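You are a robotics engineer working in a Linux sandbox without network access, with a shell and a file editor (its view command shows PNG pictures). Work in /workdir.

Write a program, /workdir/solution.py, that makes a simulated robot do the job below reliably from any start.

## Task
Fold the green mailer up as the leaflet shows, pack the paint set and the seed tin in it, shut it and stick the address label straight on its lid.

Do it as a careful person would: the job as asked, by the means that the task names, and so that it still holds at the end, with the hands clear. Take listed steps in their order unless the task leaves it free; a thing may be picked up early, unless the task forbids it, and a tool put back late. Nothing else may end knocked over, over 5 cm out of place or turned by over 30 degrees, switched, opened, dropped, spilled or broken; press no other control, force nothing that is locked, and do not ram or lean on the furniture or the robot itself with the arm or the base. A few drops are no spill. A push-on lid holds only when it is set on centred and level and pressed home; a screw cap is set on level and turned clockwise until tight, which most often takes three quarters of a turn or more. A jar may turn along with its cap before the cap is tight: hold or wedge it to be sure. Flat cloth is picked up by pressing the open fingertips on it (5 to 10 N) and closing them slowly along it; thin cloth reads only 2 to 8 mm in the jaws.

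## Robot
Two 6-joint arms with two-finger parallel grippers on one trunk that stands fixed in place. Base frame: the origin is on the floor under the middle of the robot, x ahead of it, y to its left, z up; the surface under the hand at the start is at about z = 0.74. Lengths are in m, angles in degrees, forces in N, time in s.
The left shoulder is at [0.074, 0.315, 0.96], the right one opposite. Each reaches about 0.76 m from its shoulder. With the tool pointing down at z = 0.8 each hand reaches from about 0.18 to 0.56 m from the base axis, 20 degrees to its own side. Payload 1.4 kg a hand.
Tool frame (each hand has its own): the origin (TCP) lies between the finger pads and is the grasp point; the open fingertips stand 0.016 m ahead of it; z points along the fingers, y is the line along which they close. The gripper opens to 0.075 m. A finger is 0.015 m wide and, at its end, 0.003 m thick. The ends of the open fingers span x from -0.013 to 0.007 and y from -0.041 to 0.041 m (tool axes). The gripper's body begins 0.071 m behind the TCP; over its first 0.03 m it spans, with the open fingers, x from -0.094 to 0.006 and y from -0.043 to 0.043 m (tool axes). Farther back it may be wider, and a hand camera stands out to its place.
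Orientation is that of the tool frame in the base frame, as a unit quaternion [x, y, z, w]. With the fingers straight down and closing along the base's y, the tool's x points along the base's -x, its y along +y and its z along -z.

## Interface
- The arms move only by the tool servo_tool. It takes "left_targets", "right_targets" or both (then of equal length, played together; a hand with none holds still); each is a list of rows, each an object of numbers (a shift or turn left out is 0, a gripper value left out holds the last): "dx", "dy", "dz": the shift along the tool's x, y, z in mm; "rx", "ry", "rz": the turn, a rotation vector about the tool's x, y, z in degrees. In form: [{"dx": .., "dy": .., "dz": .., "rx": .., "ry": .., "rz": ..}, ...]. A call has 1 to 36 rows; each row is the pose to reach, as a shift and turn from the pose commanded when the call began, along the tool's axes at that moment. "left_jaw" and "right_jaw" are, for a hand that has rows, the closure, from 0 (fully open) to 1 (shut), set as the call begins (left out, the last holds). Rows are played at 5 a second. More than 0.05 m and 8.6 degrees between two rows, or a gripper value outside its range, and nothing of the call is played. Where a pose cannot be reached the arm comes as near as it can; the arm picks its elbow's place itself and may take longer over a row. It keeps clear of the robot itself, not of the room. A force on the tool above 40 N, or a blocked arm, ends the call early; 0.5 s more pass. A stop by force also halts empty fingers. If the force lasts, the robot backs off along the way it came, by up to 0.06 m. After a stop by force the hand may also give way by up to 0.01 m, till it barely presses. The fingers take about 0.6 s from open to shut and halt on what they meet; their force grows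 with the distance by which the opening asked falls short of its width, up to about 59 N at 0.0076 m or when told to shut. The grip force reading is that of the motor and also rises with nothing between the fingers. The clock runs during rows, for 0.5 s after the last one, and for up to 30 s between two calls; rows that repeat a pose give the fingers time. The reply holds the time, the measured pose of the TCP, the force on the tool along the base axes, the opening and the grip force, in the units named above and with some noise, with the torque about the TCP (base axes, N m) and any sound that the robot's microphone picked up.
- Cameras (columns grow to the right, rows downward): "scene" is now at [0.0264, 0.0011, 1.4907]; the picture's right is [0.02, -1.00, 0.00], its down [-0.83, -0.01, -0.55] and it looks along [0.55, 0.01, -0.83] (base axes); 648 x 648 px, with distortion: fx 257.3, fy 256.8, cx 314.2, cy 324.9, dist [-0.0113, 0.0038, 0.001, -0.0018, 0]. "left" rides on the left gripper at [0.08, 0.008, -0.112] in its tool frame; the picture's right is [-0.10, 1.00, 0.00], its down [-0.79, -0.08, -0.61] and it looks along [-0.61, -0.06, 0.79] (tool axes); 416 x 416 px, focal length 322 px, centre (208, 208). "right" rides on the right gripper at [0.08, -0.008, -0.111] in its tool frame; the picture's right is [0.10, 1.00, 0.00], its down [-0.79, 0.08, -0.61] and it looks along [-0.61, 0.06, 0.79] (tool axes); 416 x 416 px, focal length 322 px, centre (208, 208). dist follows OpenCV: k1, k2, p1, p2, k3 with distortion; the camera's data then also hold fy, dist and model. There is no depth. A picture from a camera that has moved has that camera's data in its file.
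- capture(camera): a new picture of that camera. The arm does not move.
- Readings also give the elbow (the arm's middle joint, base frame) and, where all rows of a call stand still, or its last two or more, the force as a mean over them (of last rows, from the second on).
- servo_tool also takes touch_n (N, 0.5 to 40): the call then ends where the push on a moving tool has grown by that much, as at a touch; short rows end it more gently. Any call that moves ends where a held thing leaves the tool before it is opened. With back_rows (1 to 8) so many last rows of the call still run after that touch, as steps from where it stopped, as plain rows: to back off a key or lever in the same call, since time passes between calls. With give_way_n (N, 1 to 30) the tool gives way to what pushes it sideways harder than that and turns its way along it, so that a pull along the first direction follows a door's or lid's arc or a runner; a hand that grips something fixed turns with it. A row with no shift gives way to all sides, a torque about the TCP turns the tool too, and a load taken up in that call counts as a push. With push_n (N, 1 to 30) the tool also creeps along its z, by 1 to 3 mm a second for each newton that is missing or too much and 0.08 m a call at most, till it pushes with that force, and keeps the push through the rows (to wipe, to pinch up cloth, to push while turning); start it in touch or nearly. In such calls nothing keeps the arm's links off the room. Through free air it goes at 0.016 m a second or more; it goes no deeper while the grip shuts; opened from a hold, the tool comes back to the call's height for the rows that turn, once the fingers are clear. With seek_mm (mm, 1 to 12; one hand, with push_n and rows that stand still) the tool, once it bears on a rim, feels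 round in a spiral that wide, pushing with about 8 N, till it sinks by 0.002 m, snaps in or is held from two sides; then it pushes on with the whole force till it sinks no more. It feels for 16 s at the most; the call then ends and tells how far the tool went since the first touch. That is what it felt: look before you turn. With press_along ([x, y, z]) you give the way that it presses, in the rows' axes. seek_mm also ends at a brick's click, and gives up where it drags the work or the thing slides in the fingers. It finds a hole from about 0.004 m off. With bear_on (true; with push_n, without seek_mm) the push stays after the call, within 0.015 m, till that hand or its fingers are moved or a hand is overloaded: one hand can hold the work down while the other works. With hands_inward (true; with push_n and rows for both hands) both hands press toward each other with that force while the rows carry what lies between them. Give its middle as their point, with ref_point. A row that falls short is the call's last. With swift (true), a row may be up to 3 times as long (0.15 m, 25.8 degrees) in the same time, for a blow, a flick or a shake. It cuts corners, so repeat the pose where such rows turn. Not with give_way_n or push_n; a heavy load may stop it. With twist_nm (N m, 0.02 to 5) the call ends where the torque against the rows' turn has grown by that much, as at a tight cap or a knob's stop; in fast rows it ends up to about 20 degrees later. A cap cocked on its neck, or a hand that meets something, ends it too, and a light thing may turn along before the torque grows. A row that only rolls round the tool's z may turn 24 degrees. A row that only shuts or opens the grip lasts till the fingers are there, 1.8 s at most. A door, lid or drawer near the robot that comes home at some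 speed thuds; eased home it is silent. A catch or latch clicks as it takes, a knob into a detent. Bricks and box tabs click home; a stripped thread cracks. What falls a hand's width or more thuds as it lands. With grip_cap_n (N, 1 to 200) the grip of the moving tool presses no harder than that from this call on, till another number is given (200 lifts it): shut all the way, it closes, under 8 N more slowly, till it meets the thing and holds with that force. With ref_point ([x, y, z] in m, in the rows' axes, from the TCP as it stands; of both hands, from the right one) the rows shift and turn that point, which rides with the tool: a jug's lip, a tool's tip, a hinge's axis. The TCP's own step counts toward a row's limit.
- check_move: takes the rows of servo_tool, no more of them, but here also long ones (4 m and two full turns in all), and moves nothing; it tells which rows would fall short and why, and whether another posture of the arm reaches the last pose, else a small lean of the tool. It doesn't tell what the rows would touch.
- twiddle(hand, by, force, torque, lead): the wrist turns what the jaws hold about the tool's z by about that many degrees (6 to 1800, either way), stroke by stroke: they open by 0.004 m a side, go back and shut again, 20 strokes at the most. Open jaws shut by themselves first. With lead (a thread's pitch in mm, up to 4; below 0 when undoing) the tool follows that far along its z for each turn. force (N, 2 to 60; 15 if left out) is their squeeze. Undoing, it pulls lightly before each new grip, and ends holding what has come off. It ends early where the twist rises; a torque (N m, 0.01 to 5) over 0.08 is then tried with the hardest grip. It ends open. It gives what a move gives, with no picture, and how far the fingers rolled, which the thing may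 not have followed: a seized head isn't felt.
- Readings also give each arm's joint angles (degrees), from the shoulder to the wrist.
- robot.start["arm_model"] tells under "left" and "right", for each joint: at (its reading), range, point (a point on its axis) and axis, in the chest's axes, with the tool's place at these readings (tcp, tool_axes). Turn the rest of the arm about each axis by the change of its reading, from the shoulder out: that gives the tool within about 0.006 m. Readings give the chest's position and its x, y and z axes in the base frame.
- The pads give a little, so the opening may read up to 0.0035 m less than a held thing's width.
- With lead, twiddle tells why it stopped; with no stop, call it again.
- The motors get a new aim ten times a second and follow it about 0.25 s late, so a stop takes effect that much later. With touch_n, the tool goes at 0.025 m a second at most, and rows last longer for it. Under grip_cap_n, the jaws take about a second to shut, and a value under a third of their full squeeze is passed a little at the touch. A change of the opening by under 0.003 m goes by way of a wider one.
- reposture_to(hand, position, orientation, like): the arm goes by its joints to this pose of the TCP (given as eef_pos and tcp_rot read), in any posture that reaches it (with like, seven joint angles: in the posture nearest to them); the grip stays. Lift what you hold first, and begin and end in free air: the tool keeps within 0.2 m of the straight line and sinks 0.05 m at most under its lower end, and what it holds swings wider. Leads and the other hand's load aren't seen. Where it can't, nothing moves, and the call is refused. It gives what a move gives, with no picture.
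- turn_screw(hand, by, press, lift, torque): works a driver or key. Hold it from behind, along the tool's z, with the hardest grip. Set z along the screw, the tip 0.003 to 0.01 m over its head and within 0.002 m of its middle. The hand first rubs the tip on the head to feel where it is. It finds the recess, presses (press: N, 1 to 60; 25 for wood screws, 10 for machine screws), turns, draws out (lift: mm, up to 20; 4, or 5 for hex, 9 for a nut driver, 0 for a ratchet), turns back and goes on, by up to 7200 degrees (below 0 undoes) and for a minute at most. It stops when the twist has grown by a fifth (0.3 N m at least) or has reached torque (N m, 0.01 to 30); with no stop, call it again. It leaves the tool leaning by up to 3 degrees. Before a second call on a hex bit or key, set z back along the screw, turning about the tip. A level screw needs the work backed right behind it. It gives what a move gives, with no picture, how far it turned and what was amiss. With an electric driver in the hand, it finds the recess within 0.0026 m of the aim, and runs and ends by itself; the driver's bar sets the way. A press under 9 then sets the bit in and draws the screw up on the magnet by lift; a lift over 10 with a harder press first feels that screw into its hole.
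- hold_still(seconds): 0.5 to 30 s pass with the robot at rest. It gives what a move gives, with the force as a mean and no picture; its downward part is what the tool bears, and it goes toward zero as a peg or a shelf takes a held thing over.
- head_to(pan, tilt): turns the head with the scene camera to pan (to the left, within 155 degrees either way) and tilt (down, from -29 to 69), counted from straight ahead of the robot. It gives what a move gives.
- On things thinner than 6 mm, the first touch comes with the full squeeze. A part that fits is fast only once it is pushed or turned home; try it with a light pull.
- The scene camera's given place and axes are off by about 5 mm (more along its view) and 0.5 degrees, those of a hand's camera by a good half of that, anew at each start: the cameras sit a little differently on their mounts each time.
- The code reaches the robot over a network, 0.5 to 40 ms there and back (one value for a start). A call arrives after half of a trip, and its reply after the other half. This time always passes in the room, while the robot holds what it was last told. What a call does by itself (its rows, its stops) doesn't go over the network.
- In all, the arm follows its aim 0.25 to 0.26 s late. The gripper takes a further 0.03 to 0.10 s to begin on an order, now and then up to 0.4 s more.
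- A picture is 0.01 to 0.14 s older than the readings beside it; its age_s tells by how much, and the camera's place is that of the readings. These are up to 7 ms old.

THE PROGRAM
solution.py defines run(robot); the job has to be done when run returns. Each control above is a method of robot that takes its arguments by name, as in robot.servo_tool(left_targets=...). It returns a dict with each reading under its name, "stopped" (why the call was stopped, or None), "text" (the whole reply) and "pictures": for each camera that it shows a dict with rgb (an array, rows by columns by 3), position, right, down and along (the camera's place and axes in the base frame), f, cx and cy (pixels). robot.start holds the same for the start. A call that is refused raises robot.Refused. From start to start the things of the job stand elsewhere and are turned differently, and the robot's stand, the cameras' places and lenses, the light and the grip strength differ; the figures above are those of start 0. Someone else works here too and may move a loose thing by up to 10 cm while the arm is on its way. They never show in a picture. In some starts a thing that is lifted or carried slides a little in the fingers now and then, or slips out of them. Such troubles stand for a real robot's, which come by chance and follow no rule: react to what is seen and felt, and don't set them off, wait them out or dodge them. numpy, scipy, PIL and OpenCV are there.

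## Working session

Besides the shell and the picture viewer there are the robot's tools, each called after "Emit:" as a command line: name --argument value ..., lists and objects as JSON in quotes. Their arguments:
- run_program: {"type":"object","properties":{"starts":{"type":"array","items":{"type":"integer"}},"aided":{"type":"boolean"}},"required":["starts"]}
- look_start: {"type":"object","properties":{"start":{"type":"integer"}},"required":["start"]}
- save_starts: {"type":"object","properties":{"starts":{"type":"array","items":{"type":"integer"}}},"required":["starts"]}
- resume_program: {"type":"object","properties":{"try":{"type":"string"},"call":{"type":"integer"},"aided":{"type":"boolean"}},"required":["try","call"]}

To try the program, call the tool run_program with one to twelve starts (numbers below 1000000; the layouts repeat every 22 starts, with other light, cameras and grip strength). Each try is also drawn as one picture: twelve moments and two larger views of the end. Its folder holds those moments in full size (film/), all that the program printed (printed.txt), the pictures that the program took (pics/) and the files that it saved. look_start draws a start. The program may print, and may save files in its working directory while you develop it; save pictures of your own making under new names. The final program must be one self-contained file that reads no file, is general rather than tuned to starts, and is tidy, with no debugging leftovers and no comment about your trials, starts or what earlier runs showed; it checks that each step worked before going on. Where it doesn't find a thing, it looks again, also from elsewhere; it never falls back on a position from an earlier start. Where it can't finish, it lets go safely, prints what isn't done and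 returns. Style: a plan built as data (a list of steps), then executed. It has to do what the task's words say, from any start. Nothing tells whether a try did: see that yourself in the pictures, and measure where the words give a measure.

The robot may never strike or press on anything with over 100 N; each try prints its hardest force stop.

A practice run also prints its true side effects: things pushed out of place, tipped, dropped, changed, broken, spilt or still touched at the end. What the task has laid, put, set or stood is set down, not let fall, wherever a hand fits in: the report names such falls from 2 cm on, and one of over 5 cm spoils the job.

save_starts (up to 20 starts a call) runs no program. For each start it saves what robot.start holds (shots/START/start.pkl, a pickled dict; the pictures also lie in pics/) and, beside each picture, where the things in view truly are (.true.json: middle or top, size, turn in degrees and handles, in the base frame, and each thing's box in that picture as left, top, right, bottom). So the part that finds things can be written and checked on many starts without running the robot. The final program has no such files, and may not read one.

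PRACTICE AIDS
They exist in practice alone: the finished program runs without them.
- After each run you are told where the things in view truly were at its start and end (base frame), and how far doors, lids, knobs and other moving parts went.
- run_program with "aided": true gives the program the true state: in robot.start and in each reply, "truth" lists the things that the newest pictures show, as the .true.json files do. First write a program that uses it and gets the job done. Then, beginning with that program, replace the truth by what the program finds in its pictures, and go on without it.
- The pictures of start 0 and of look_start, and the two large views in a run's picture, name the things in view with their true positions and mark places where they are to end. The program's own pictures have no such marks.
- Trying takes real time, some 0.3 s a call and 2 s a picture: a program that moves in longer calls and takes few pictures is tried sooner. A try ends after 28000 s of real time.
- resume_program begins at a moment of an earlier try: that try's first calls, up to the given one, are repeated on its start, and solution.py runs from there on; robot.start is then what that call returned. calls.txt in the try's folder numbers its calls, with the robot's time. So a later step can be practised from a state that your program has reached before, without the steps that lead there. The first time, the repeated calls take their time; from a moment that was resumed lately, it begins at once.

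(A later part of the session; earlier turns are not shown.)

```bash
cd /workdir; cat src/d_cell.py
```

```text
# --------------------------------------------------------------------------------------- motion

DOWN = turn('y', 180)                    # fingers down, hand camera towards the robot
PARK = {hand: np.array([-56 * SIDE[hand], 9, 91, 78, 0, -16 * SIDE[hand]], float) for hand in HANDS}
STAND = Block(shift(0, 0, 0.878), (0.32, 1.0, 0.036))
MAST = Block(shift(-0.02, 0, 1.2), (0.16, 0.14, 0.8))
HEAD = np.array([0.03, 0, 1.49])
OPEN = 75                                # mm
TIP = np.array([0, 0, 0.014])
JOINT_STEP = np.array([5, 5, 5, 6.5, 6.5, 7.5])      # degrees a row, in free air
NO_FORCE = np.zeros(3)
Way = namedtuple('Way', 'pose force opening', defaults=[NO_FORCE, 0])


class Cell:
    """The robot, with what is known about its arms and the things on the table."""

    def __init__(self, robot):
        self.robot, self.reply = robot, robot.start
        self.arms = {hand: Arm(hand) for hand in HANDS}
        self.mounts = {hand: inverse(self.read_pose(hand)) @ given_pose(robot.start['pictures'][hand])
                       for hand in HANDS}
        self.opening = {hand: robot.start[hand + '_grip_width'] / MM for hand in HANDS}
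        self.command, self.aim, self.force, self.lag = {}, {}, {}, {}
        self.scene_error = np.eye(4)
        self.blocks = {'stand': STAND, 'mast': MAST}
        self.mailer, self.table_edge = Mailer(), None
        self.clicks = 0
        self.locked = set()              # creases that are held and mostly hidden
        self.unsure = set()              # hands whose last command is not known exactly
        self.taken_from = {}             # where a hand took what it carries
        self.last_seen = {}              # where a carried thing was when it left the hand
        self.found = set()               # things seen from near by and not touched since
        self.packed = {}                 # things seen in the box, in the mailer's frame
        self.forget_commands(HANDS)

    def read_pose(self, hand):
        pose = shift(self.reply[hand + '_eef_pos'])
        pose[:3, :3] = Rotation.from_quat(self.reply[hand + '_tcp_rot']).as_matrix()
        return pose

    def joints(self, hand):
        return self.arms[hand].read_joints(self.read_pose(hand))

    def pose(self, hand):
        return self.arms[hand].pose(self.joints(hand))

    def aimed(self, hand):
        return self.arms[hand].pose(self.aim[hand])

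    def push(self, hand):
        arm = self.arms[hand]
        return arm.push(self.joints(hand), arm.read_joints(self.command[hand]) - self.lag[hand] * arm.FRICTION)

    def grip(self, hand):
        return self.reply[hand + '_grip_width'] / MM

    def idle(self, hand):
        return hand not in self.taken_from and self.room(hand, self.aim[hand], 0, self.mailer) > 0.022

    def forget_commands(self, hands):
        for hand in hands:
            self.command[hand], self.aim[hand] = self.read_pose(hand), self.joints(hand)
            self.force[hand], self.lag[hand] = NO_FORCE, np.zeros(6)
            self.unsure.add(hand)

    def restate_command(self, hand):
        """Rows count from the last command, which a stop leaves uncertain; this gives it anew."""
        pose = self.command[hand]
        with suppress(self.robot.Refused):
            self.reply = self.robot.reposture_to(hand=hand, position=pose[:3, 3].tolist(),
                                                 orientation=Rotation.from_matrix(pose[:3, :3]).as_quat().tolist(),
                                                 like=list(map(float, self.reply[hand + '_joint angles'])))
            self.unsure.discard(hand)

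    def wait(self, seconds):
        self.reply = self.robot.hold_still(seconds=seconds)
        self.clicks += 'click' in self.reply['text']

    def look(self, camera):
        picture = self.robot.capture(camera=camera)['pictures'][camera]
        joints = {hand: self.joints(hand) for hand in HANDS}
        if camera in HANDS:
            joints[camera] = self.arms[camera].read_joints(given_pose(picture) @ inverse(self.mounts[camera]))
            pose = self.eye(camera, joints[camera], self.arms[camera].error)
        else:
            pose = given_pose(picture) @ self.scene_error
        view = View(picture, pose, [self.arms[hand].balls(joints[hand], self.grip(hand)) for hand in HANDS])
        view.joints = joints.get(camera)
        return view

    def eye(self, hand, q, error):
        return self.arms[hand].pose(q, error) @ self.mounts[hand] @ rigid(error[11:14] * MM, error[14:17])

    def room(self, hand, q, opening, mailer, touching=False, skip=()):
        """The arm's least distance from the table, the things on it and the mailer. With `touching`
        the ends of the fingers may be at the table and the mailer."""
        centres, radii = self.arms[hand].balls(np.nan_to_num(q), opening)
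        gaps = np.minimum(centres[..., 2] - TABLE, mailer.distance(centres, skip))
        for block in self.packed.values():
            gaps = np.minimum(gaps, block.distance(apply(inverse(mailer.pose), centres)))
        if touching:
            gaps[..., :8] += np.repeat([0.1, 0.016, 0.011, 0.005], 2)
        for name, block in self.blocks.items():
            if name not in skip:
                gaps = np.minimum(gaps, block.distance(centres))
        return (gaps - radii).min(-1)

    def apart(self, q, opening=None):
        (a, a_radii), (b, b_radii) = [self.arms[hand].balls(q[hand], (opening or self.opening)[hand]) for hand in HANDS]
        squares = (a * a).sum(-1)[..., None] + (b * b).sum(-1)[..., None, :] - 2 * a @ np.swapaxes(b, -1, -2)
        return (np.sqrt(np.abs(squares)) - a_radii[:, None] - b_radii).min((-1, -2))

    def commands(self, tracks, slowness):
        """Rows that the servo takes, as (number in the tracks, {hand: (pose, lag)})."""
        rows, last = [], {hand: (self.command[hand], self.lag[hand]) for hand in tracks}
        led = {hand: self.aim[hand] + self.arms[hand].lead(self.aim[hand], self.force[hand]) for hand in tracks}
        for number, together in enumerate(zip(*tracks.values())):
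            count, now = 0, {}
            for hand, (q, force) in zip(tracks, together):
                arm = self.arms[hand]
                step = q + arm.lead(q, force) - led[hand]
                led[hand], lag = led[hand] + step, np.clip(last[hand][1] + step / 0.15, -1, 1)
                if arm.slack(led[hand]) < -2:
                    raise Trouble(f'the {hand} hand cannot reach')
                now[hand] = arm.read_pose(led[hand] + lag * arm.FRICTION), lag
                change = inverse(last[hand][0]) @ now[hand][0]
                count = max(count, np.linalg.norm(change[:3, 3]) / 0.048,
                            np.linalg.norm(rotation_vector(change)) / 8.2, arm.haste(q, step) / 50)
            for share in np.linspace(0, 1, (int(count) + 1) * slowness + 1)[1:]:
                rows.append((number, {hand: (between(last[hand][0], pose, [share])[0], lag)
                                      for hand, (pose, lag) in now.items()}))
            last = now
        return rows

    def play(self, tracks, jaws=None, slowness=1, **options):
        """Plays, for each hand given, a track of (joint angles, force); `jaws` are openings in mm.
        After a jolt that stops the robot and then is gone, the rest is played more slowly."""
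        rows = self.commands(tracks, slowness)
        still = {hand: [(self.aim[hand], self.force[hand])] for hand in HANDS if hand not in tracks}
        closures = {hand + '_jaw': float(np.clip(1 - opening / OPEN, 0, 1)) for hand, opening in (jaws or {}).items()}
        while rows:
            steps = {hand: inverse(self.command[hand]) @ [row[hand][0] for _, row in rows[:36]] for hand in tracks}
            count = min(np.cumprod(np.linalg.norm(rotation_vector(s), axis=1) < 120).sum() for s in steps.values())
            targets = {hand + '_targets': [dict(zip(('dx', 'dy', 'dz', 'rx', 'ry', 'rz'), map(float, row)))
                                           for row in np.c_[s[:, :3, 3] / MM, rotation_vector(s)][:count]]
                       for hand, s in steps.items()}
            verdict = self.robot.check_move(**targets)['text']
            if 'fall short' in verdict:
                raise Trouble(verdict)
            self.reply = self.robot.servo_tool(**targets, **closures, **options)
            self.opening.update(jaws or {})
            self.clicks += 'click' in self.reply['text']
            stopped = self.reply['stopped']
            if stopped:
                self.forget_commands(HANDS)
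                jolt = re.search(r'row (\d+) \((\w+) hand\): the (force|held thing)', stopped)
                if not jolt or slowness > 2 or np.linalg.norm(self.reply[jolt[2] + '_force']) > 25:
                    raise Trouble(stopped)
                if jolt[3] == 'held thing' and self.arms[jolt[2]].load:
                    raise Trouble(stopped)
                first = rows[np.clip(int(jolt[1]) - 2, 0, count - 1)][0]
                self.play(still, slowness=3)
                return self.play({hand: track[first:] for hand, track in tracks.items()}, jaws, slowness + 1, **options)
            if 'out of reach' in self.reply['text']:
                self.forget_commands(tracks)
                raise Trouble('a move fell short')
            for hand, (pose, lag) in rows[count - 1][1].items():
                self.command[hand], self.lag[hand] = pose, lag
                self.aim[hand], self.force[hand] = tracks[hand][rows[count - 1][0]]
            rows = rows[count:]

    def move(self, ways, speed=0.05, jaws=None, **options):
        """Moves the fingertips of the hands given in straight lines through equally many ways."""
        tracks = {hand: [] for hand in ways}
        last = [Way(self.aimed(hand), self.force[hand]) for hand in ways]
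        for together in zip(*ways.values()):
            together = [way if isinstance(way, Way) else Way(way) for way in together]
            count = 1 + int(max(max(np.linalg.norm(apply(b.pose, TIP) - apply(a.pose, TIP)) / (0.2 * speed),
                                    np.linalg.norm(rotation_vector(inverse(a.pose) @ b.pose)) / 5,
                                    np.linalg.norm(b.force - a.force) / 2) for a, b in zip(last, together)))
            share = np.arange(1, count + 1) / count
            for hand, a, b in zip(ways, last, together):
                tracks[hand] += zip(self.arms[hand].joints(between(a.pose, b.pose, share, TIP)),
                                    a.force + np.outer(share, b.force - a.force))
            last = together
        self.play(tracks, jaws, **options)

    def follow(self, hand, ways, most, **options):
        """Goes through the ways, each time with the push (at most so many newtons) that the last one took.
        Ends early where it takes much more; gives the number of ways gone."""
        extra = 0
        for gone, way in enumerate(ways, 1):
            planned, along = np.linalg.norm(way.force), unit(way.force)
            self.move({hand: [Way(way.pose, along * np.clip(planned + extra, 0, most))]}, jaws={hand: way.opening}, **options)
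            extra = self.push(hand) @ along - planned
            if np.linalg.norm(self.push(hand)) > most + 6:
                break
        return gone

    def set_jaws(self, hand, opening, rows=3, **options):
        self.play({hand: [(self.aim[hand], self.force[hand])] * rows}, {hand: opening}, **options)

    def release(self, hand, opening):
        self.set_jaws(hand, opening)
        self.arms[hand].load = []
        del self.taken_from[hand]

    def travel(self, hand, pose, opening=None):
        """Takes the hand through free air to the pose, round whatever is in the way."""
        arm, start = self.arms[hand], self.aim[hand]
        opening = self.opening[hand] if opening is None else opening
        widest = {**self.opening, hand: max(opening, self.opening[hand])}
        goal = arm.joints(pose)
        if arm.slack(goal) < -2:
            raise Trouble(f'the {hand} hand cannot reach')
        if self.idle(OTHER[hand]) and self.apart({**self.aim, hand: goal}, widest) < 0.04:
            self.park(OTHER[hand])

        def room(q):
            return np.minimum(self.room(hand, q, widest[hand], self.mailer), self.apart({**self.aim, hand: q}, widest))

        def line(stops, step):
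            return np.vstack([np.linspace(a, b, 2 + int(np.abs(b - a).max() / step))[1:] for a, b in zip(stops, stops[1:])])

        def shortfall(stops):
            q = np.vstack([start, line(stops, 1.5)])
            gaps, tips = room(q), apply(arm.read_pose(q), TIP)
            wanted = np.minimum.reduce([np.full(len(q), 0.025)] + [
                gaps[end] - 0.003 + 0.2 * np.linalg.norm(tips - tips[end], axis=1) for end in (0, -1)])
            return (wanted - gaps).max()

        random = np.random.default_rng(0)
        ends = (self.aimed(hand), pose)
        routes = [[start, goal]]
        for size in np.linspace(0.03, 0.25, 300):
            vias = [arm.joints(shift(size * (random.normal(0, 0.4, 3) + (0, 0, 0.7))) @ end
                               @ shift(0, 0, -size * random.random())) for end in ends]
            if random.random() < 0.3:
                vias.insert(1, PARK[hand] / 2 + (start + goal) / 4 + random.normal(0, 15, 6))
            routes.append([start] + [via for via in vias if arm.slack(via) > 0 and random.random() < 0.8] + [goal])
        routes.sort(key=lambda stops: len(line(stops, 1.5)))
        best = (np.inf, None)
        for stops in routes:
            best = min(best, (shortfall(stops), stops), key=lambda pair: pair[0])
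            if best[0] <= 0:
                break
        if best[0] > 0.012:
            raise Trouble(f'the {hand} hand has no free way')
        path = np.vstack([start, line(best[1], 1)])
        rows = np.cumsum([0] + [max(np.abs(step / JOINT_STEP).max(), arm.haste(q, step) / 45)
                                for q, step in zip(path, np.diff(path, axis=0))])
        when = np.r_[0.4, np.arange(1.2, rows[-1], 1), rows[-1], rows[-1]]
        self.play({hand: [(q, NO_FORCE) for q in np.transpose([np.interp(when, rows, q) for q in path.T])]},
                  {hand: opening})
        if hand in self.unsure and room(goal) > 0.015:
            self.restate_command(hand)

    def park(self, *hands):
        for hand in sorted(hands or HANDS, key=lambda hand: -self.aimed(hand)[2, 3]):
            if np.abs(self.aim[hand] - PARK[hand]).max() > 5:
                self.travel(hand, self.arms[hand].pose(PARK[hand]))
```

```bash
cd /workdir; cat src/f_touch.py
```

```text
# ----------------------------------------------------------------------------- planning of touches

def make_attitudes():
    """Orientations of the tool, from fingers straight down to nearly level."""
    rows = [(heading, lean, roll - heading) for lean in range(0, 90, 10)
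            for heading in np.linspace(0, 360, max(1, 4 * round(8 * cos_sin(lean)[1])), endpoint=False)
            for roll in range(0, 360, 15)]
    heading, lean, roll = np.array(rows).T
    return turn('z', heading) @ turn('y', lean) @ turn('z', roll) @ DOWN


def make_hull():
    """Points along the edges of the shut fingers, from TIP."""
    z = np.arange(16, -42, -2)
    back, front, thick = (np.interp(-z, (-16, 0, 22, 48), sizes)
                          for sizes in ((-6, -19, -42, -88), (5, 5.5, 6, 6), (2.4, 4.8, 12, 24)))
    return np.vstack([np.c_[x, side * thick, z] for x in (back, front) for side in (1, -1)]) * MM - TIP


ATTITUDES, HULL = make_attitudes(), make_hull()

# The fingertips at a spot (x, y of the flat mailer, gap) behind a panel's outer face, pushing with
# so many newtons; without a panel, at a place (x, y, z) in the mailer's frame. With `wedge`, a
# direction (x, y) in that frame, the tips must lead the fingers along it to get under an edge. With
# `point`, a direction (x, y, z), the fingers should point that way.
Touch = namedtuple('Touch', 'mailer panel spot push wedge point', defaults=[0, None, None])


def reach_for(touch, attitudes):
    """The tool's poses for a touch, its force, and how awkwardly the fingers meet the card."""
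    hull = apply(attitudes, HULL)
    if touch.panel:
        frame = touch.mailer.frames()[touch.panel]
        spot = apply(inverse(PANELS[touch.panel].hinge), np.array([*touch.spot[:2], CARD / 2]) * MM)
        local = hull @ frame[:3, :3] + spot
        depth = (local[..., 2] - 3 * np.maximum(outside(touch.panel, local), 0)).max(-1).clip(0)
        tips = apply(frame, spot) - np.outer(depth + (CARD / 2 + touch.spot[2]) * MM, frame[:3, 2])
        sunk = (TABLE - tips[:, 2] - hull[..., 2].min(-1)).clip(0)
        tips[:, 2] += sunk
        force, awkward = frame[:3, 2] * touch.push, (depth / 0.03) ** 2 + (sunk / 0.02) ** 2
    else:
        tips = touch.mailer.at(*touch.spot)[:3, 3] - np.outer(hull[..., 2].min(-1), (0, 0, 1))
        force, awkward = np.array([0, 0, -touch.push]), np.zeros(len(attitudes))
    if touch.wedge:
        ahead = np.where(hull[..., 2] > 18 * MM, hull @ (touch.mailer.pose[:3, :2] @ touch.wedge), -1).max(-1)
        awkward += lack(-ahead, 7 * MM, 18 * MM)
    if touch.point:
        awkward += 8 * (1 - attitudes[:, :3, 2] @ touch.mailer.pose[:3, :3] @ unit(touch.point))
    return shift(tips) @ attitudes @ shift(-TIP), force, awkward


def lack(value, least, plenty):
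    return np.maximum((plenty - value) / (plenty - least), 0) ** 2


def strain(cell, hand, poses, force, mailers, other_ways=(), opening=0, skip=()):
    """How ill each pose suits the arm: 0 with reach and room to spare, about 1 at the limit."""
    arm, other = cell.arms[hand], cell.arms[OTHER[hand]]
    q = arm.joints(poses)
    costs = lack(arm.slack(q), 2, 20)
    live = np.flatnonzero(costs < 1.3)
    q = q[live]
    led = q + arm.lead(q, force)
    sag = np.linalg.norm((arm.read_pose(led) - arm.read_pose(q))[:, :3, 3], axis=1)
    cost = np.maximum(costs[live], lack(arm.slack(led), 1, 10)) + lack(sag, 0.11, 0.03)
    cost += np.max([lack(cell.room(hand, q, opening, mailer, True, skip), 0.003, 0.018) for mailer in mailers], 0)
    near = np.full(len(q), np.inf)
    for way in other_ways:
        there, jaws = other.joints(way.pose), {hand: opening, OTHER[hand]: way.opening}
        near = np.minimum.reduce([near, cell.apart({hand: q, OTHER[hand]: there}, jaws),
                                  cell.apart({hand: led, OTHER[hand]: there + other.lead(there, way.force)}, jaws)])
    costs[:] = 99
    costs[live] = cost + lack(near, 0.01, 0.05)
    return costs


def plan_stroke(cell, hand, touches, other_ways=()):
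    """Ways through the touches on which the hand has most room and turns least, and the worst strain."""
    attitudes = turn('z', touches[0].mailer['yaw']) @ ATTITUDES
    flat = attitudes[:, :3, :3].reshape(-1, 9).astype(np.float32)
    stages, total, last = [], None, None
    for touch in touches:
        poses, force, awkward = reach_for(touch, attitudes)
        costs = strain(cell, hand, poses, force, [touch.mailer], other_ways) + awkward
        kept, came_from = np.argsort(costs)[:700], None
        if stages:
            sums = total + 0.7 * (3 - flat[kept] @ flat[last].T)
            came_from, total = sums.argmin(1), sums.min(1) + costs[kept]
        else:
            total = costs[kept]
        stages.append((poses[kept], force, costs[kept], came_from))
        last = kept
    ways, worst, choice = [], 0, total.argmin()
    for poses, force, costs, came_from in stages[::-1]:
        ways.insert(0, Way(poses[choice], force))
        worst = max(worst, costs[choice])
        choice = None if came_from is None else came_from[choice]
    return ways, worst


def plan_hold(cell, hand, spots, force, mailers, other_ways=(), away_from=None):
    """The best way to press the mailer down at one of the spots, and its strain."""
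    attitudes = turn('z', cell.mailer['yaw']) @ ATTITUDES[ATTITUDES[:, 2, 2] < -0.6]
    poses = np.vstack([reach_for(Touch(cell.mailer, None, (*spot, CARD)[:3]), attitudes)[0] for spot in spots])
    costs = strain(cell, hand, poses, force, mailers, other_ways)
    crowding = 0
    if away_from is not None:
        bodies = apply(poses, Arm.BODY[:, :3] * MM)[:, :, None, :2]
        crowding = lack(np.linalg.norm(bodies - away_from[:, :2], axis=-1).min((1, 2)), 0, 0.15)
    best = (costs + crowding).argmin()
    return Way(poses[best], force), costs[best]


def arc(start, changes, panel, spot, push=0, to_spot=None, step=12):
    """Touches that follow the mailer from a state to that with the changes."""
    count = max(2, int(max(abs(value - start[key]) for key, value in changes.items()) / step) + 2)
    spots = np.linspace(spot, spot if to_spot is None else to_spot, count)
    return [Touch(start.changed({key: start[key] + share * (value - start[key]) for key, value in changes.items()}),
                  panel, spot, newtons)
            for share, spot, newtons in zip(np.linspace(0, 1, count), spots, np.linspace(*np.resize(push, 2), count))]


def plan_pair(cell, hand, touches, spots, held=slice(None)):
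    """A stroke of the hand and a hold of the other one that keep clear of each other, and their strain."""
    mailers, force = [touch.mailer for touch in touches[held]], np.array([0, 0, -14])
    tips = np.array([reach_for(touch, DOWN[None])[0][0, :3, 3] for touch in touches])
    hold, _ = plan_hold(cell, OTHER[hand], spots[:1], force, mailers, away_from=tips)
    ways, worst = plan_stroke(cell, hand, touches, [hold])
    hold, cost = plan_hold(cell, OTHER[hand], spots, force, mailers, ways[::2] + ways[-1:])
    return ways, hold, max(worst, cost)


def plan_prise(cell, hand, panel, edge, spots):
    """A function that gives the ways on which a finger's pad bears on a flat panel's cut edge, the
    other hand's hold against that, and the worst strain."""
    along, radius, _ = apply(inverse(PANELS[panel].hinge), np.array([*edge, 0]) * MM)
    hinge = cell.mailer.pose @ PANELS[panel].hinge @ shift(along, 0, -CARD / 2 * MM)
    hold_force = hinge[:3, :3] @ (0, 3, -14)
    hold, _ = plan_hold(cell, OTHER[hand], spots[:1], hold_force, [cell.mailer],
                        away_from=apply(hinge, [(0, 0, 0), (0, radius, 0)]))

    def way(side, tilt, angle, push=0, lift=0, beyond=0, height=0):
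        attitude = turn('x', -8) @ turn('z', 90 - 90 * side) @ DOWN @ turn('y', -tilt)
        point = apply(turn('x', angle), (0, radius + beyond * MM, height * MM))
        return Way(hinge @ shift(point) @ attitude @ shift(-5 * MM, -side * 15 * MM, -16 * MM),
                   (hinge @ turn('x', angle))[:3, :3] @ (0, -push, lift))

    def samples(grip):
        return [way(*grip, 0, 0, -3, 12), way(*grip, 0, 10, -3), way(*grip, 25, 10, 2), way(*grip, 55, 4, 2)]

    worst, grip = min((max(strain(cell, hand, w.pose[None], w.force, [cell.mailer], [hold], 30)[0]
                           for w in samples((side, tilt))) + ((tilt - 10) / 60) ** 2, (side, tilt))
                      for side in (1, -1) for tilt in range(0, 41, 5))
    hold, cost = plan_hold(cell, OTHER[hand], spots, hold_force, [cell.mailer], samples(grip))
    return partial(way, *grip), hold, max(worst, cost)


def plan_look(cell, hand, target, distance, heading, elevation=45):
    """A pose from which the hand's camera sees the target past the fingers, from about the
    direction given, and which leaves the scene camera's sight of it free."""
    arm, cameras = cell.arms[hand], ATTITUDES @ cell.mounts[hand]
    sight = cameras[:, :3, :3] @ unit((0, -0.28, 1))
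    poses = shift(target - distance * sight - cameras[:, :3, 3]) @ ATTITUDES
    wanted = -apply(turn('z', heading) @ turn('y', -elevation), (1, 0, 0))
    other = Way(cell.aimed(OTHER[hand]), opening=OPEN)
    costs = strain(cell, hand, poses, NO_FORCE, [cell.mailer], [other], OPEN) + 4 * (1 - sight @ wanted)
    best = np.argsort(costs)[:150]
    centres, radii = arm.balls(arm.joints(poses[best]), OPEN)
    ray = unit(HEAD - target)
    aside = (np.linalg.norm(np.cross(centres - target, ray), axis=-1) - radii).min(-1)
    return poses[best[np.nanargmin(costs[best] + lack(aside, 0.05, 0.17))]]


def watch(cell):
    """Pictures of the mailer from the head and from both sides."""
    target = cell.mailer.at(0, 20, 40)[:3, 3]
    for hand in sorted(HANDS, key=lambda hand: -cell.aimed(hand)[2, 3]):
        with suppress(Trouble):
            cell.travel(hand, plan_look(cell, hand, target, 0.42, -SIDE[hand] * 110))
    return [cell.look(camera) for camera in ('scene', *HANDS)]


def observe(cell, views=None, hidden=()):
    """Brings the mailer's state up to date."""
    creases = [name for name in STEP_TO if 'top' not in name and name not in cell.locked and name not in hidden]
    cell.mailer = fit_mailer(views or watch(cell), cell.mailer, creases)


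def best_ways(cell, hand, options, mailers, other_ways=(), skip=()):
    """Of several lists of ways (the preferred ones first), that with the least strain, and that strain."""
    costs = np.max([strain(cell, hand, np.array([way.pose for way in ways]), ways[0].force, [mailer], other_ways,
                           ways[0].opening, skip) for ways, mailer in zip(zip(*options), mailers)], 0)
    best = (costs + np.linspace(0, 0.3, len(options))).argmin()
    return options[best], costs[best]


def plan_ridge(cell, hand, mailers, other_ways=()):
    """The best way to press on top of the hand's side of the box with the backs of the fingers."""
    s, level = SIDE[hand], -apply(ATTITUDES, unit((-1, 0, 1)))[:, 2]
    across, _, rise = apply(ATTITUDES, unit((-1, 0, -1))).T
    options = [[Way(cell.mailer.at(s * 87, 0, 67) @ ATTITUDES[i] @ shift(19 * MM, 0, 0), np.array([0, 0, -12]))] * len(mailers)
               for i in np.argsort(-level - s * across) if level[i] > 0.82 and s * across[i] > 0.6 and rise[i] > 0.12]
    ways, cost = best_ways(cell, hand, options, mailers, other_ways, side_panels(hand))
    return ways[0], cost
```

```bash
cd /workdir; cat src/g_fold.py src/g_slide.py
```

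```text
# -------------------------------------------------------------------------------------- folding

def press(cell, hand, way):
    """Sets the shut fingertips down on the card and leans on them."""
    cell.travel(hand, above(way.pose, 20), 0)
    cell.move({hand: [Way(way.pose), Way(way.pose, way.force * (0, 0, 1))]}, speed=0.035)


def unpress(cell, hand, height=25):
    cell.move({hand: [cell.aimed(hand), above(cell.aimed(hand), height)]})


def stroke(cell, hand, inward, outward, spots, most=4, dwell=0, held=slice(None)):
    """One hand goes through the touches while the other holds the mailer down at one of the spots.
    The crease is given `dwell` seconds to set."""
    ways, hold, worst = plan_pair(cell, hand, inward + outward, spots, held=held)
    inward, outward = ways[:len(inward)], ways[len(inward):]
    yield worst
    press(cell, OTHER[hand], hold)
    cell.travel(hand, inward[0].pose, 0)
    gone = cell.follow(hand, inward[1:], most)
    if dwell:
        cell.wait(dwell)
    cell.move({hand: outward if gone > len(inward) - 3 else [Way(way.pose) for way in inward[gone - 1::-1]]}, speed=0.08)
    unpress(cell, OTHER[hand])


def prise(cell, hand, panel, edge, spots, passes):
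    """Creases a flat panel by the friction of a fingertip on its cut edge, in passes of (push, angle)."""
    way, hold, worst = plan_prise(cell, hand, panel, edge, spots)
    radius = way(90).pose[2, 3] - way(0).pose[2, 3]
    yield worst
    press(cell, OTHER[hand], hold)
    cell.travel(hand, way(0, 0, 0, 12, 15).pose, 30)
    for push, goal in passes:
        cell.move({hand: [way(0, 0, 0, 12, 5), way(0, 0, -3, 12), way(0, 1.5, -3)]}, speed=0.025)
        floor = cell.pose(hand)[2, 3]
        too_low = (floor - way(0).pose[2, 3]) / MM
        cell.move({hand: [way(0, push, -3), way(0, push)], OTHER[hand]: [hold, hold]})
        reached, lift = -5, 1.5
        for _ in range(16):
            before, reached = reached, np.degrees(np.arcsin(np.clip((cell.pose(hand)[2, 3] - floor - 2 * MM) / radius, 0, 1)))
            if reached > goal or np.linalg.norm(cell.push(hand)) < 0.45 * push:
                break
            lift += np.clip(0.1 * (7 - reached + before), -0.2, 0.5)
            cell.move({hand: [way(reached + 5, push, lift, -0.6 * push, 4 + too_low)]}, speed=0.04)
        cell.wait(4)
        cell.move({hand: [Way(cell.pose(hand)), way(reached - 10, 0, 0, 18, 10), way(reached / 3, 0, 0, 18)],
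                   OTHER[hand]: [Way(hold.pose, hold.force * (0, 0, 1))] * 3})
    unpress(cell, OTHER[hand])


def prise_wing(cell, hand):
    s = SIDE[hand]
    yield from prise(cell, hand, hand + ' lid wing', (s * 136, 187), [(-s * 50, 187), (-s * 20, 187)], [(9.5, 22), (4.5, 42)])


def under_wing(mailer, hand):
    """Touches that bring the fingertips under the lid's raised wing."""
    s = SIDE[hand]
    return [Touch(mailer, None, (s * 155, 187, 15)), Touch(mailer, None, (s * 150, 187, 4)),
            Touch(mailer.changed({hand + ' lid wing': 50}), None, (s * 100, 187, 3), wedge=(-s, 0))]


def crease_front(cell, hand):
    """Rears the mailer up from its front wall, which then stands high enough for a finger."""
    s, spot = SIDE[hand], (SIDE[hand] * 58, 187, 0)
    entry = under_wing(cell.mailer, hand)
    up = arc(entry[-1].mailer.changed({'rear': 6, FRONT: 6, BACK: 4, 'lid': 2}),
             {'rear': 72, FRONT: 72, BACK: 8, 'lid': 4}, 'lid', spot, 1)
    ease = arc(up[-1].mailer, {'rear': 38, FRONT: 38, BACK: 0, 'lid': 0}, 'lid', spot)[1:]
    down = arc(ease[-1].mailer, {'rear': 8}, 'lid', spot)[1:] + [Touch(entry[-1].mailer, None, (s * 160, 187, 10))]
    ways, hold, worst = plan_pair(cell, hand, entry + up + ease + down, [(0, -73), (s * 25, -73)], held=slice(-len(down)))
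    yield worst
    press(cell, OTHER[hand], hold)
    cell.travel(hand, ways[0].pose, 0)
    cell.move({hand: ways[1:-len(down)]}, speed=0.07)
    unpress(cell, OTHER[hand], 60)
    cell.move({hand: ways[-len(down):]})


def raise_back(cell, hand):
    s, spot = SIDE[hand], (SIDE[hand] * 58, 187, 0)
    entry = under_wing(cell.mailer, hand)
    up = arc(entry[-1].mailer.changed({BACK: 12, 'lid': 5}), {BACK: 100, 'lid': 7}, 'lid', spot, (1.7, 1.2))
    ease = arc(up[-1].mailer, {BACK: 42, 'lid': 0}, 'lid', spot, (1, 0), (s * 58, 187, 12))
    yield from stroke(cell, hand, entry + up, ease + [Touch(ease[-1].mailer, 'lid', (s * 150, 187, 12))],
                      [(-s * 40, -10), (-s * 20, -10), (-s * 40, -25), (-s * 20, -25)])


def stand_front(cell, hand):
    x, mailer = SIDE[hand] * 15, cell.mailer
    up = arc(mailer, {FRONT: 146}, FRONT, (x, -110, 0), (1, 3), (x, -108, 0))
    ease = arc(up[-2].mailer, {FRONT: 80}, FRONT, (x, -108, 0), (2, 0), (x, -110, 10))
    yield from stroke(cell, hand, [Touch(mailer, FRONT, (x, -122, 10))] + up, ease, [(-x, 22), (-2 * x, 22)], 8, 30)


def stand_back(cell, hand):
    s, mailer, spot = SIDE[hand], cell.mailer, (SIDE[hand] * 45, 170, 0)
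    entry = [Touch(mailer, 'lid', (s * x, 170, 14)) for x in (150, 45)]
    up = arc(mailer, {BACK: 137, 'lid': 10}, 'lid', spot, (0.3, 1.5)) + [Touch(mailer.changed({BACK: 142, 'lid': 16}), 'lid', spot, 2)]
    ease = arc(up[-2].mailer, {BACK: 78, 'lid': 2}, 'lid', spot, (1, 0), (s * 45, 170, 12))
    yield from stroke(cell, hand, entry + up, ease + [Touch(ease[-1].mailer, 'lid', (s * 150, 170, 12))],
                      [(-s * 140, 0), (-s * 125, -10), (-s * 175, 0)], dwell=30)


def fold_ear(cell, hand, wall):
    s, mailer, ear = SIDE[hand], cell.mailer, f"{hand} {wall.split()[0]} ear"
    x, y = s * 132, 72 * (1 if wall == BACK else -1)
    fold = arc(mailer, {ear: 146, wall: 86}, ear, (x, y, 0), 1.1, step=20)
    ease = arc(fold[-1].mailer, {ear: 75}, ear, (x, y, 0), 0, (x, y, 10))
    yield from stroke(cell, hand, [Touch(mailer, ear, (s * 150, y * 1.1, 12)), Touch(mailer, ear, (x, y, 10))] + fold, ease,
                      [(-s * 30, 0), (-s * 45, 0), (-s * 30, -y / 4)], 2.5, 15)


def side_panels(hand):
    return [f'{hand} {name}' for name in ('outer wall', 'wall top', 'inner wall', 'front ear', 'back ear')]


def prise_side(cell, hand):
    s = SIDE[hand]
    yield from prise(cell, hand, hand + ' inner wall', (s * 225.6, 0), [(-s * 40, 0), (-s * 20, 0)], [(9.5, 48), (9, 42)])


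def plan_drawing(cell, hand, square, other_ways):
    """The ways on which a finger on each of this side's ears draws the front and back walls upright."""
    s, mailer, ears = SIDE[hand], cell.mailer, (hand + ' front ear', hand + ' back ear')

    def way(state, lean, push):
        frames = state.frames()
        a, b = [apply(frames[ear] @ inverse(PANELS[ear].hinge), np.array([s * 128, y, CARD / 2]) * MM)
                for ear, y in zip(ears, (-110, 110))]
        return Way(shift((a + b) / 2) @ turn('z', mailer['yaw'] + 90 - 90 * s) @ turn('y', lean) @ DOWN @ shift(13 * MM, 0, -7 * MM),
                   np.array([0, 0, -push]), np.linalg.norm(a - b) / MM - 4)

    options = [[way(mailer, lean, 1.5), way(square, lean, 7)] for lean in (40, 35, 45, 30, 25, 20)]
    return best_ways(cell, hand, options, [mailer, square], other_ways, ears)


def roll_side(cell, hand):
    """The inner finger stands the side up against the ears and rolls it over, pushing close to the
    two creases so that both bend. The outer finger comes down behind the wall."""
    s, mailer = SIDE[hand], cell.mailer
    names = outer, top, inner = [f'{hand} {name}' for name in ('outer wall', 'wall top', 'inner wall')]
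    rest = np.array([mailer[name] for name in names])
    # the three creases; the fingertip's place on the inner wall and the opening (mm); outward lean; push
    stages = [(rest - (12, 0, 0), 17, 42, 48, 0), (rest, 17, 42, 48, 0.3),
              ((72, *rest[1:] + (6, 3)), 17, 42, 48, 1.2), ((91, *rest[1:] + (12, 6)), 17, 42, 44, 2.4),
              ((91, 62, 44), 17, 37, 32, 4.5), ((91, 77, 47), 17, 33, 24, 4.5), ((90, 91, 50), 18, 28, 15, 4.5),
              ((90, 93, 64), 21, 22, 8, 3), ((90, 90, 72), 26, 20, 2, 0), ((90, 90, 72), 46, 28, 2, 0)]
    states = [mailer.changed({FRONT: 90, BACK: 90, **dict(zip(names, row[0]))}) for row in stages]
    options = [[Way(shift(apply(frame, (0, place * MM, -3 * MM))) @ turn('z', mailer['yaw']) @ turn('y', s * lean)
                    @ shift(s * opening / 2 * MM, 0, 0) @ turn('z', 90) @ DOWN @ turn('y', -tilt) @ shift(0, 0, -16 * MM),
                    frame[:3, 2] * push, opening)
                for state, (_, place, opening, lean, push) in zip(states, stages) for frame in [state.frames()[inner]]]
               for tilt in (25, 30, 35, 40, 45, 50)]
    ways, worst = best_ways(cell, hand, options, states, skip=side_panels(hand))
    loose = mailer[OTHER[hand] + ' wall top'] < 80
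    if loose:
        (spread, drawn), cost = plan_drawing(cell, OTHER[hand], states[-1], ways[-3:])
        yield max(worst, cost)
        cell.travel(OTHER[hand], above(spread.pose, 15), spread.opening)
        cell.move({OTHER[hand]: [spread, Way(spread.pose, drawn.force * 0.8)]}, speed=0.025)
    else:
        hold, cost = plan_hold(cell, OTHER[hand], [(-s * 50, 0), (-s * 35, 0)], np.array([0, 0, -10]), states[-1:], ways[-3:])
        yield max(worst, cost)
        press(cell, OTHER[hand], hold)
    cell.clicks = 0
    cell.travel(hand, ways[0].pose, ways[0].opening)
    cell.follow(hand, ways[1:4], 3)
    if loose:
        cell.move({OTHER[hand]: [drawn] * 3}, jaws={OTHER[hand]: drawn.opening - 4}, grip_cap_n=8)
    cell.follow(hand, ways[4:], 8, grip_cap_n=25)
    cell.set_jaws(hand, 0, 6, grip_cap_n=60)
    cell.wait(10)
    cell.set_jaws(hand, 30)
    unpress(cell, hand, 70)
    unpress(cell, OTHER[hand])


def raise_side(cell, hand):
    """Stands the side up against the ears, and there breaks the crease on top of the outer wall."""
    s, mailer = SIDE[hand], cell.mailer
    outer, top, inner = (f'{hand} {name}' for name in ('outer wall', 'wall top', 'inner wall'))
    lifted, spot = mailer.changed({top: 4, inner: max(mailer[inner], 28)}), (s * 178, 0, 0)
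    entry = [Touch(mailer, None, (s * 243, 0, 20)), Touch(mailer, None, (s * 237, 0, 4)),
             Touch(lifted.changed({outer: 4}), None, (s * 210, 0, 5), wedge=(-s, 0))]
    backed = 97 + 0.15 * (180 - mailer[FRONT] - mailer[BACK])
    up = arc(lifted.changed({outer: 14}), {outer: 92}, inner, (s * 198, 0, 0), 1.5, spot, 20)
    over = [Touch(mailer.changed(dict(zip((outer, top, inner), angles))), inner, spot, push)
            for *angles, push in ((backed, 10, 32, 3.5), (backed, 22, 38, 5), (backed - 3, 38, 42, 5),
                                  (86, 52, 45, 5), (72, 64, 45, 5.5))]
    ease = arc(over[-1].mailer, {outer: 50, top: 38, inner: 27}, inner, spot, 0, (s * 178, 0, 18), 20)
    yield from stroke(cell, hand, entry + up + over, ease, [(-s * 30, 0), (-s * 10, 0)], 8, 8)


def seat_side(cell, hand):
    """Presses on top of the folded side till its tabs click into their slots."""
    way, worst = plan_ridge(cell, hand, [cell.mailer])
    yield worst
    press(cell, hand, way)
    cell.wait(3)
    unpress(cell, hand)
    if cell.clicks:
        cell.locked.update(side_panels(hand))
        cell.mailer.update(zip(side_panels(hand), (90, 84, 96, 90, 90)))


# -------------------------------------------------------------------------------------- sliding

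PLACES = {'x': np.arange(250, 631, 10), 'y': np.arange(-240, 301, 10), 'yaw': np.arange(-180, 180, 5)}
SLIDING_SPOTS = MM * np.array([(s * x, y, CARD) for s in (1, -1) for x, y in (
    (125, 20), (125, -20), (190, 0), (50, 0), (50, -88), (50, 88), (45, 150), (45, 200), (35, 255))])


def clearances(cell):
    """For all PLACES of the mailer: how far it stays from other things, and its weight from the table's edge."""
    points = placed(cell.mailer.stack(), RIM_PANEL, RIM_POINT)[::3]
    points = apply(turn('z', PLACES['yaw']) @ inverse(cell.mailer.pose), points)[..., :2] / MM
    steps = np.arange(-600, 1000, 5)
    floor = np.stack(np.meshgrid(steps * MM, steps * MM, TABLE + 5 * MM, indexing='ij'), -1)[:, :, 0]
    free = np.min([block.distance(floor) for block in cell.blocks.values()], 0)
    rows, columns = [((PLACES[key] - steps[0]) // 5) for key in 'xy']
    room = np.stack([np.min([free[np.ix_(rows + i, columns + j)] for i, j in np.round(turned / 5).astype(int)], 0)
                     for turned in points], -1)
    return room, np.broadcast_to((PLACES['x'][:, None, None] + points[..., 0].mean(1)) * MM - cell.table_edge, room.shape)


def find_path(cell, goal):
    """States of the mailer on the roomiest way over the table to the goal."""
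    def index(mailer):
        return np.array([np.abs(wrap(values - mailer[key], 360 if key == 'yaw' else 1e4)).argmin() for key, values in PLACES.items()])

    room, footing = clearances(cell)
    toll = 3 * lack(room, 0.01, 0.035) + 30 * lack(room, -0.003, 0.008) + 10 * lack(footing, 0.04, 0.08)
    toll[[0, -1]] = toll[:, [0, -1]] = 1e6
    moves = np.indices((3, 3, 3)).reshape(3, -1).T - 1
    lengths = np.linalg.norm(moves * (1, 1, 1.5), axis=1)
    to_go, last = np.full(toll.shape, 1e12), None
    to_go[tuple(index(goal))] = 0
    while not np.array_equal(to_go, last):
        last, to_go = to_go, np.minimum(to_go, grey_erosion(to_go, structure=-lengths.reshape(3, 3, 3), mode='wrap') + toll)
    trail = [index(cell.mailer)]
    while to_go[tuple(trail[-1] % toll.shape)] > 0:
        trail.append(trail[-1] + moves[(to_go[tuple(((trail[-1] + moves) % toll.shape).T)] + np.where(lengths, lengths, np.inf)).argmin()])
    path = np.array([[values[0] + i * (values[1] - values[0]) for i, values in zip(place, PLACES.values())] for place in trail], float)
    ends = [(mailer['x'], mailer['y'], near[2] + wrap(mailer['yaw'] - near[2])) for mailer, near in ((cell.mailer, path[0]), (goal, path[-1]))]
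    path = uniform_filter1d(np.vstack([[ends[0]] * 3, path[1:-1], [ends[1]] * 3]), 5, axis=0, mode='nearest')
    return [cell.mailer.changed(dict(zip(PLACES, place))) for place in path]


def plan_sliding(cell, path):
    """For each hand, the poses in which its fingertips take the mailer farthest along the path."""
    mailer, options = cell.mailer, {}
    if mailer['lid'] > 80:
        spots = np.array([(55, 10, 64), (-55, 10, 64)]) * MM
    else:
        spots = [*SLIDING_SPOTS[mailer.distance(apply(mailer.pose, SLIDING_SPOTS)) < 3 * MM],
                 *[thing.top for thing in cell.packed.values()]]
    for hand, arm in cell.arms.items():
        options[hand] = []
        for spot in spots:
            tips = np.array([apply(state.pose, spot) for state in path])
            x, y, _ = (tips - arm.foot[:3, 3]).T
            for tilt in (20, 10, 30, 40, 50):
                poses = shift(tips) @ turn('z', np.degrees(np.arctan2(y, x))) @ DOWN @ turn('y', -tilt) @ shift(0, 0, -16 * MM)
                along = np.array([strain(cell, hand, pose[None], -5 * UP, [state])[0] for pose, state in zip(poses, path)])
                count = np.cumprod((along < 1.2) & (tips[:, 0] > cell.table_edge + 0.02)).sum()
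                if count > 1:
                    options[hand].append((poses[:count], spot, along[:count].max()))
    pairs = [(min(len(a), len(b)) * min(np.linalg.norm(a_spot - b_spot) / 0.2, 1) - a_cost - b_cost, a, b)
             for a, a_spot, a_cost in options['left'] for b, b_spot, b_cost in options['right']
             if np.linalg.norm(a_spot - b_spot) > 0.09]
    best = {hand: [] for hand in HANDS}
    for worth, *poses in sorted(pairs, key=lambda pair: -pair[0])[:200]:
        count = min(map(len, poses))
        if len(best['left']) > max(worth, 1):
            break
        count = np.cumprod(cell.apart({hand: cell.arms[hand].joints(p[:count]) for hand, p in zip(HANDS, poses)},
                                      dict.fromkeys(HANDS, 0)) > 0.025).sum()
        if count > len(best['left']):
            best = {hand: p[:count] for hand, p in zip(HANDS, poses)}
    if len(best['left']) < 2:
        raise Trouble('the hands find no place from which to slide the mailer')
    return best


def slide(cell, goal):
    """Slides the mailer over the table to the goal, stroke by stroke, under a fingertip of each hand."""
    for _ in range(10):
        if np.hypot(goal['x'] - cell.mailer['x'], goal['y'] - cell.mailer['y']) < 10 and abs(wrap(goal['yaw'] - cell.mailer['yaw'])) < 4:
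            return
        path = find_path(cell, goal)
        poses, ways = plan_sliding(cell, path), {}
        for hand in HANDS:
            pulls = 2.8 * unit(np.gradient(apply(poses[hand], TIP), axis=0))
            ways[hand] = [Way(poses[hand][0]), Way(poses[hand][0], -5 * UP), *map(Way, poses[hand], pulls - 5 * UP)]
            cell.travel(hand, above(poses[hand][0], 20), 0)
        cell.move(ways, speed=0.06)
        cell.move({hand: [cell.pose(hand), above(cell.pose(hand), 30)] for hand in HANDS})
        cell.mailer = path[len(poses['left']) - 1]
        observe(cell)
    raise Trouble('the mailer does not follow the fingers')
```

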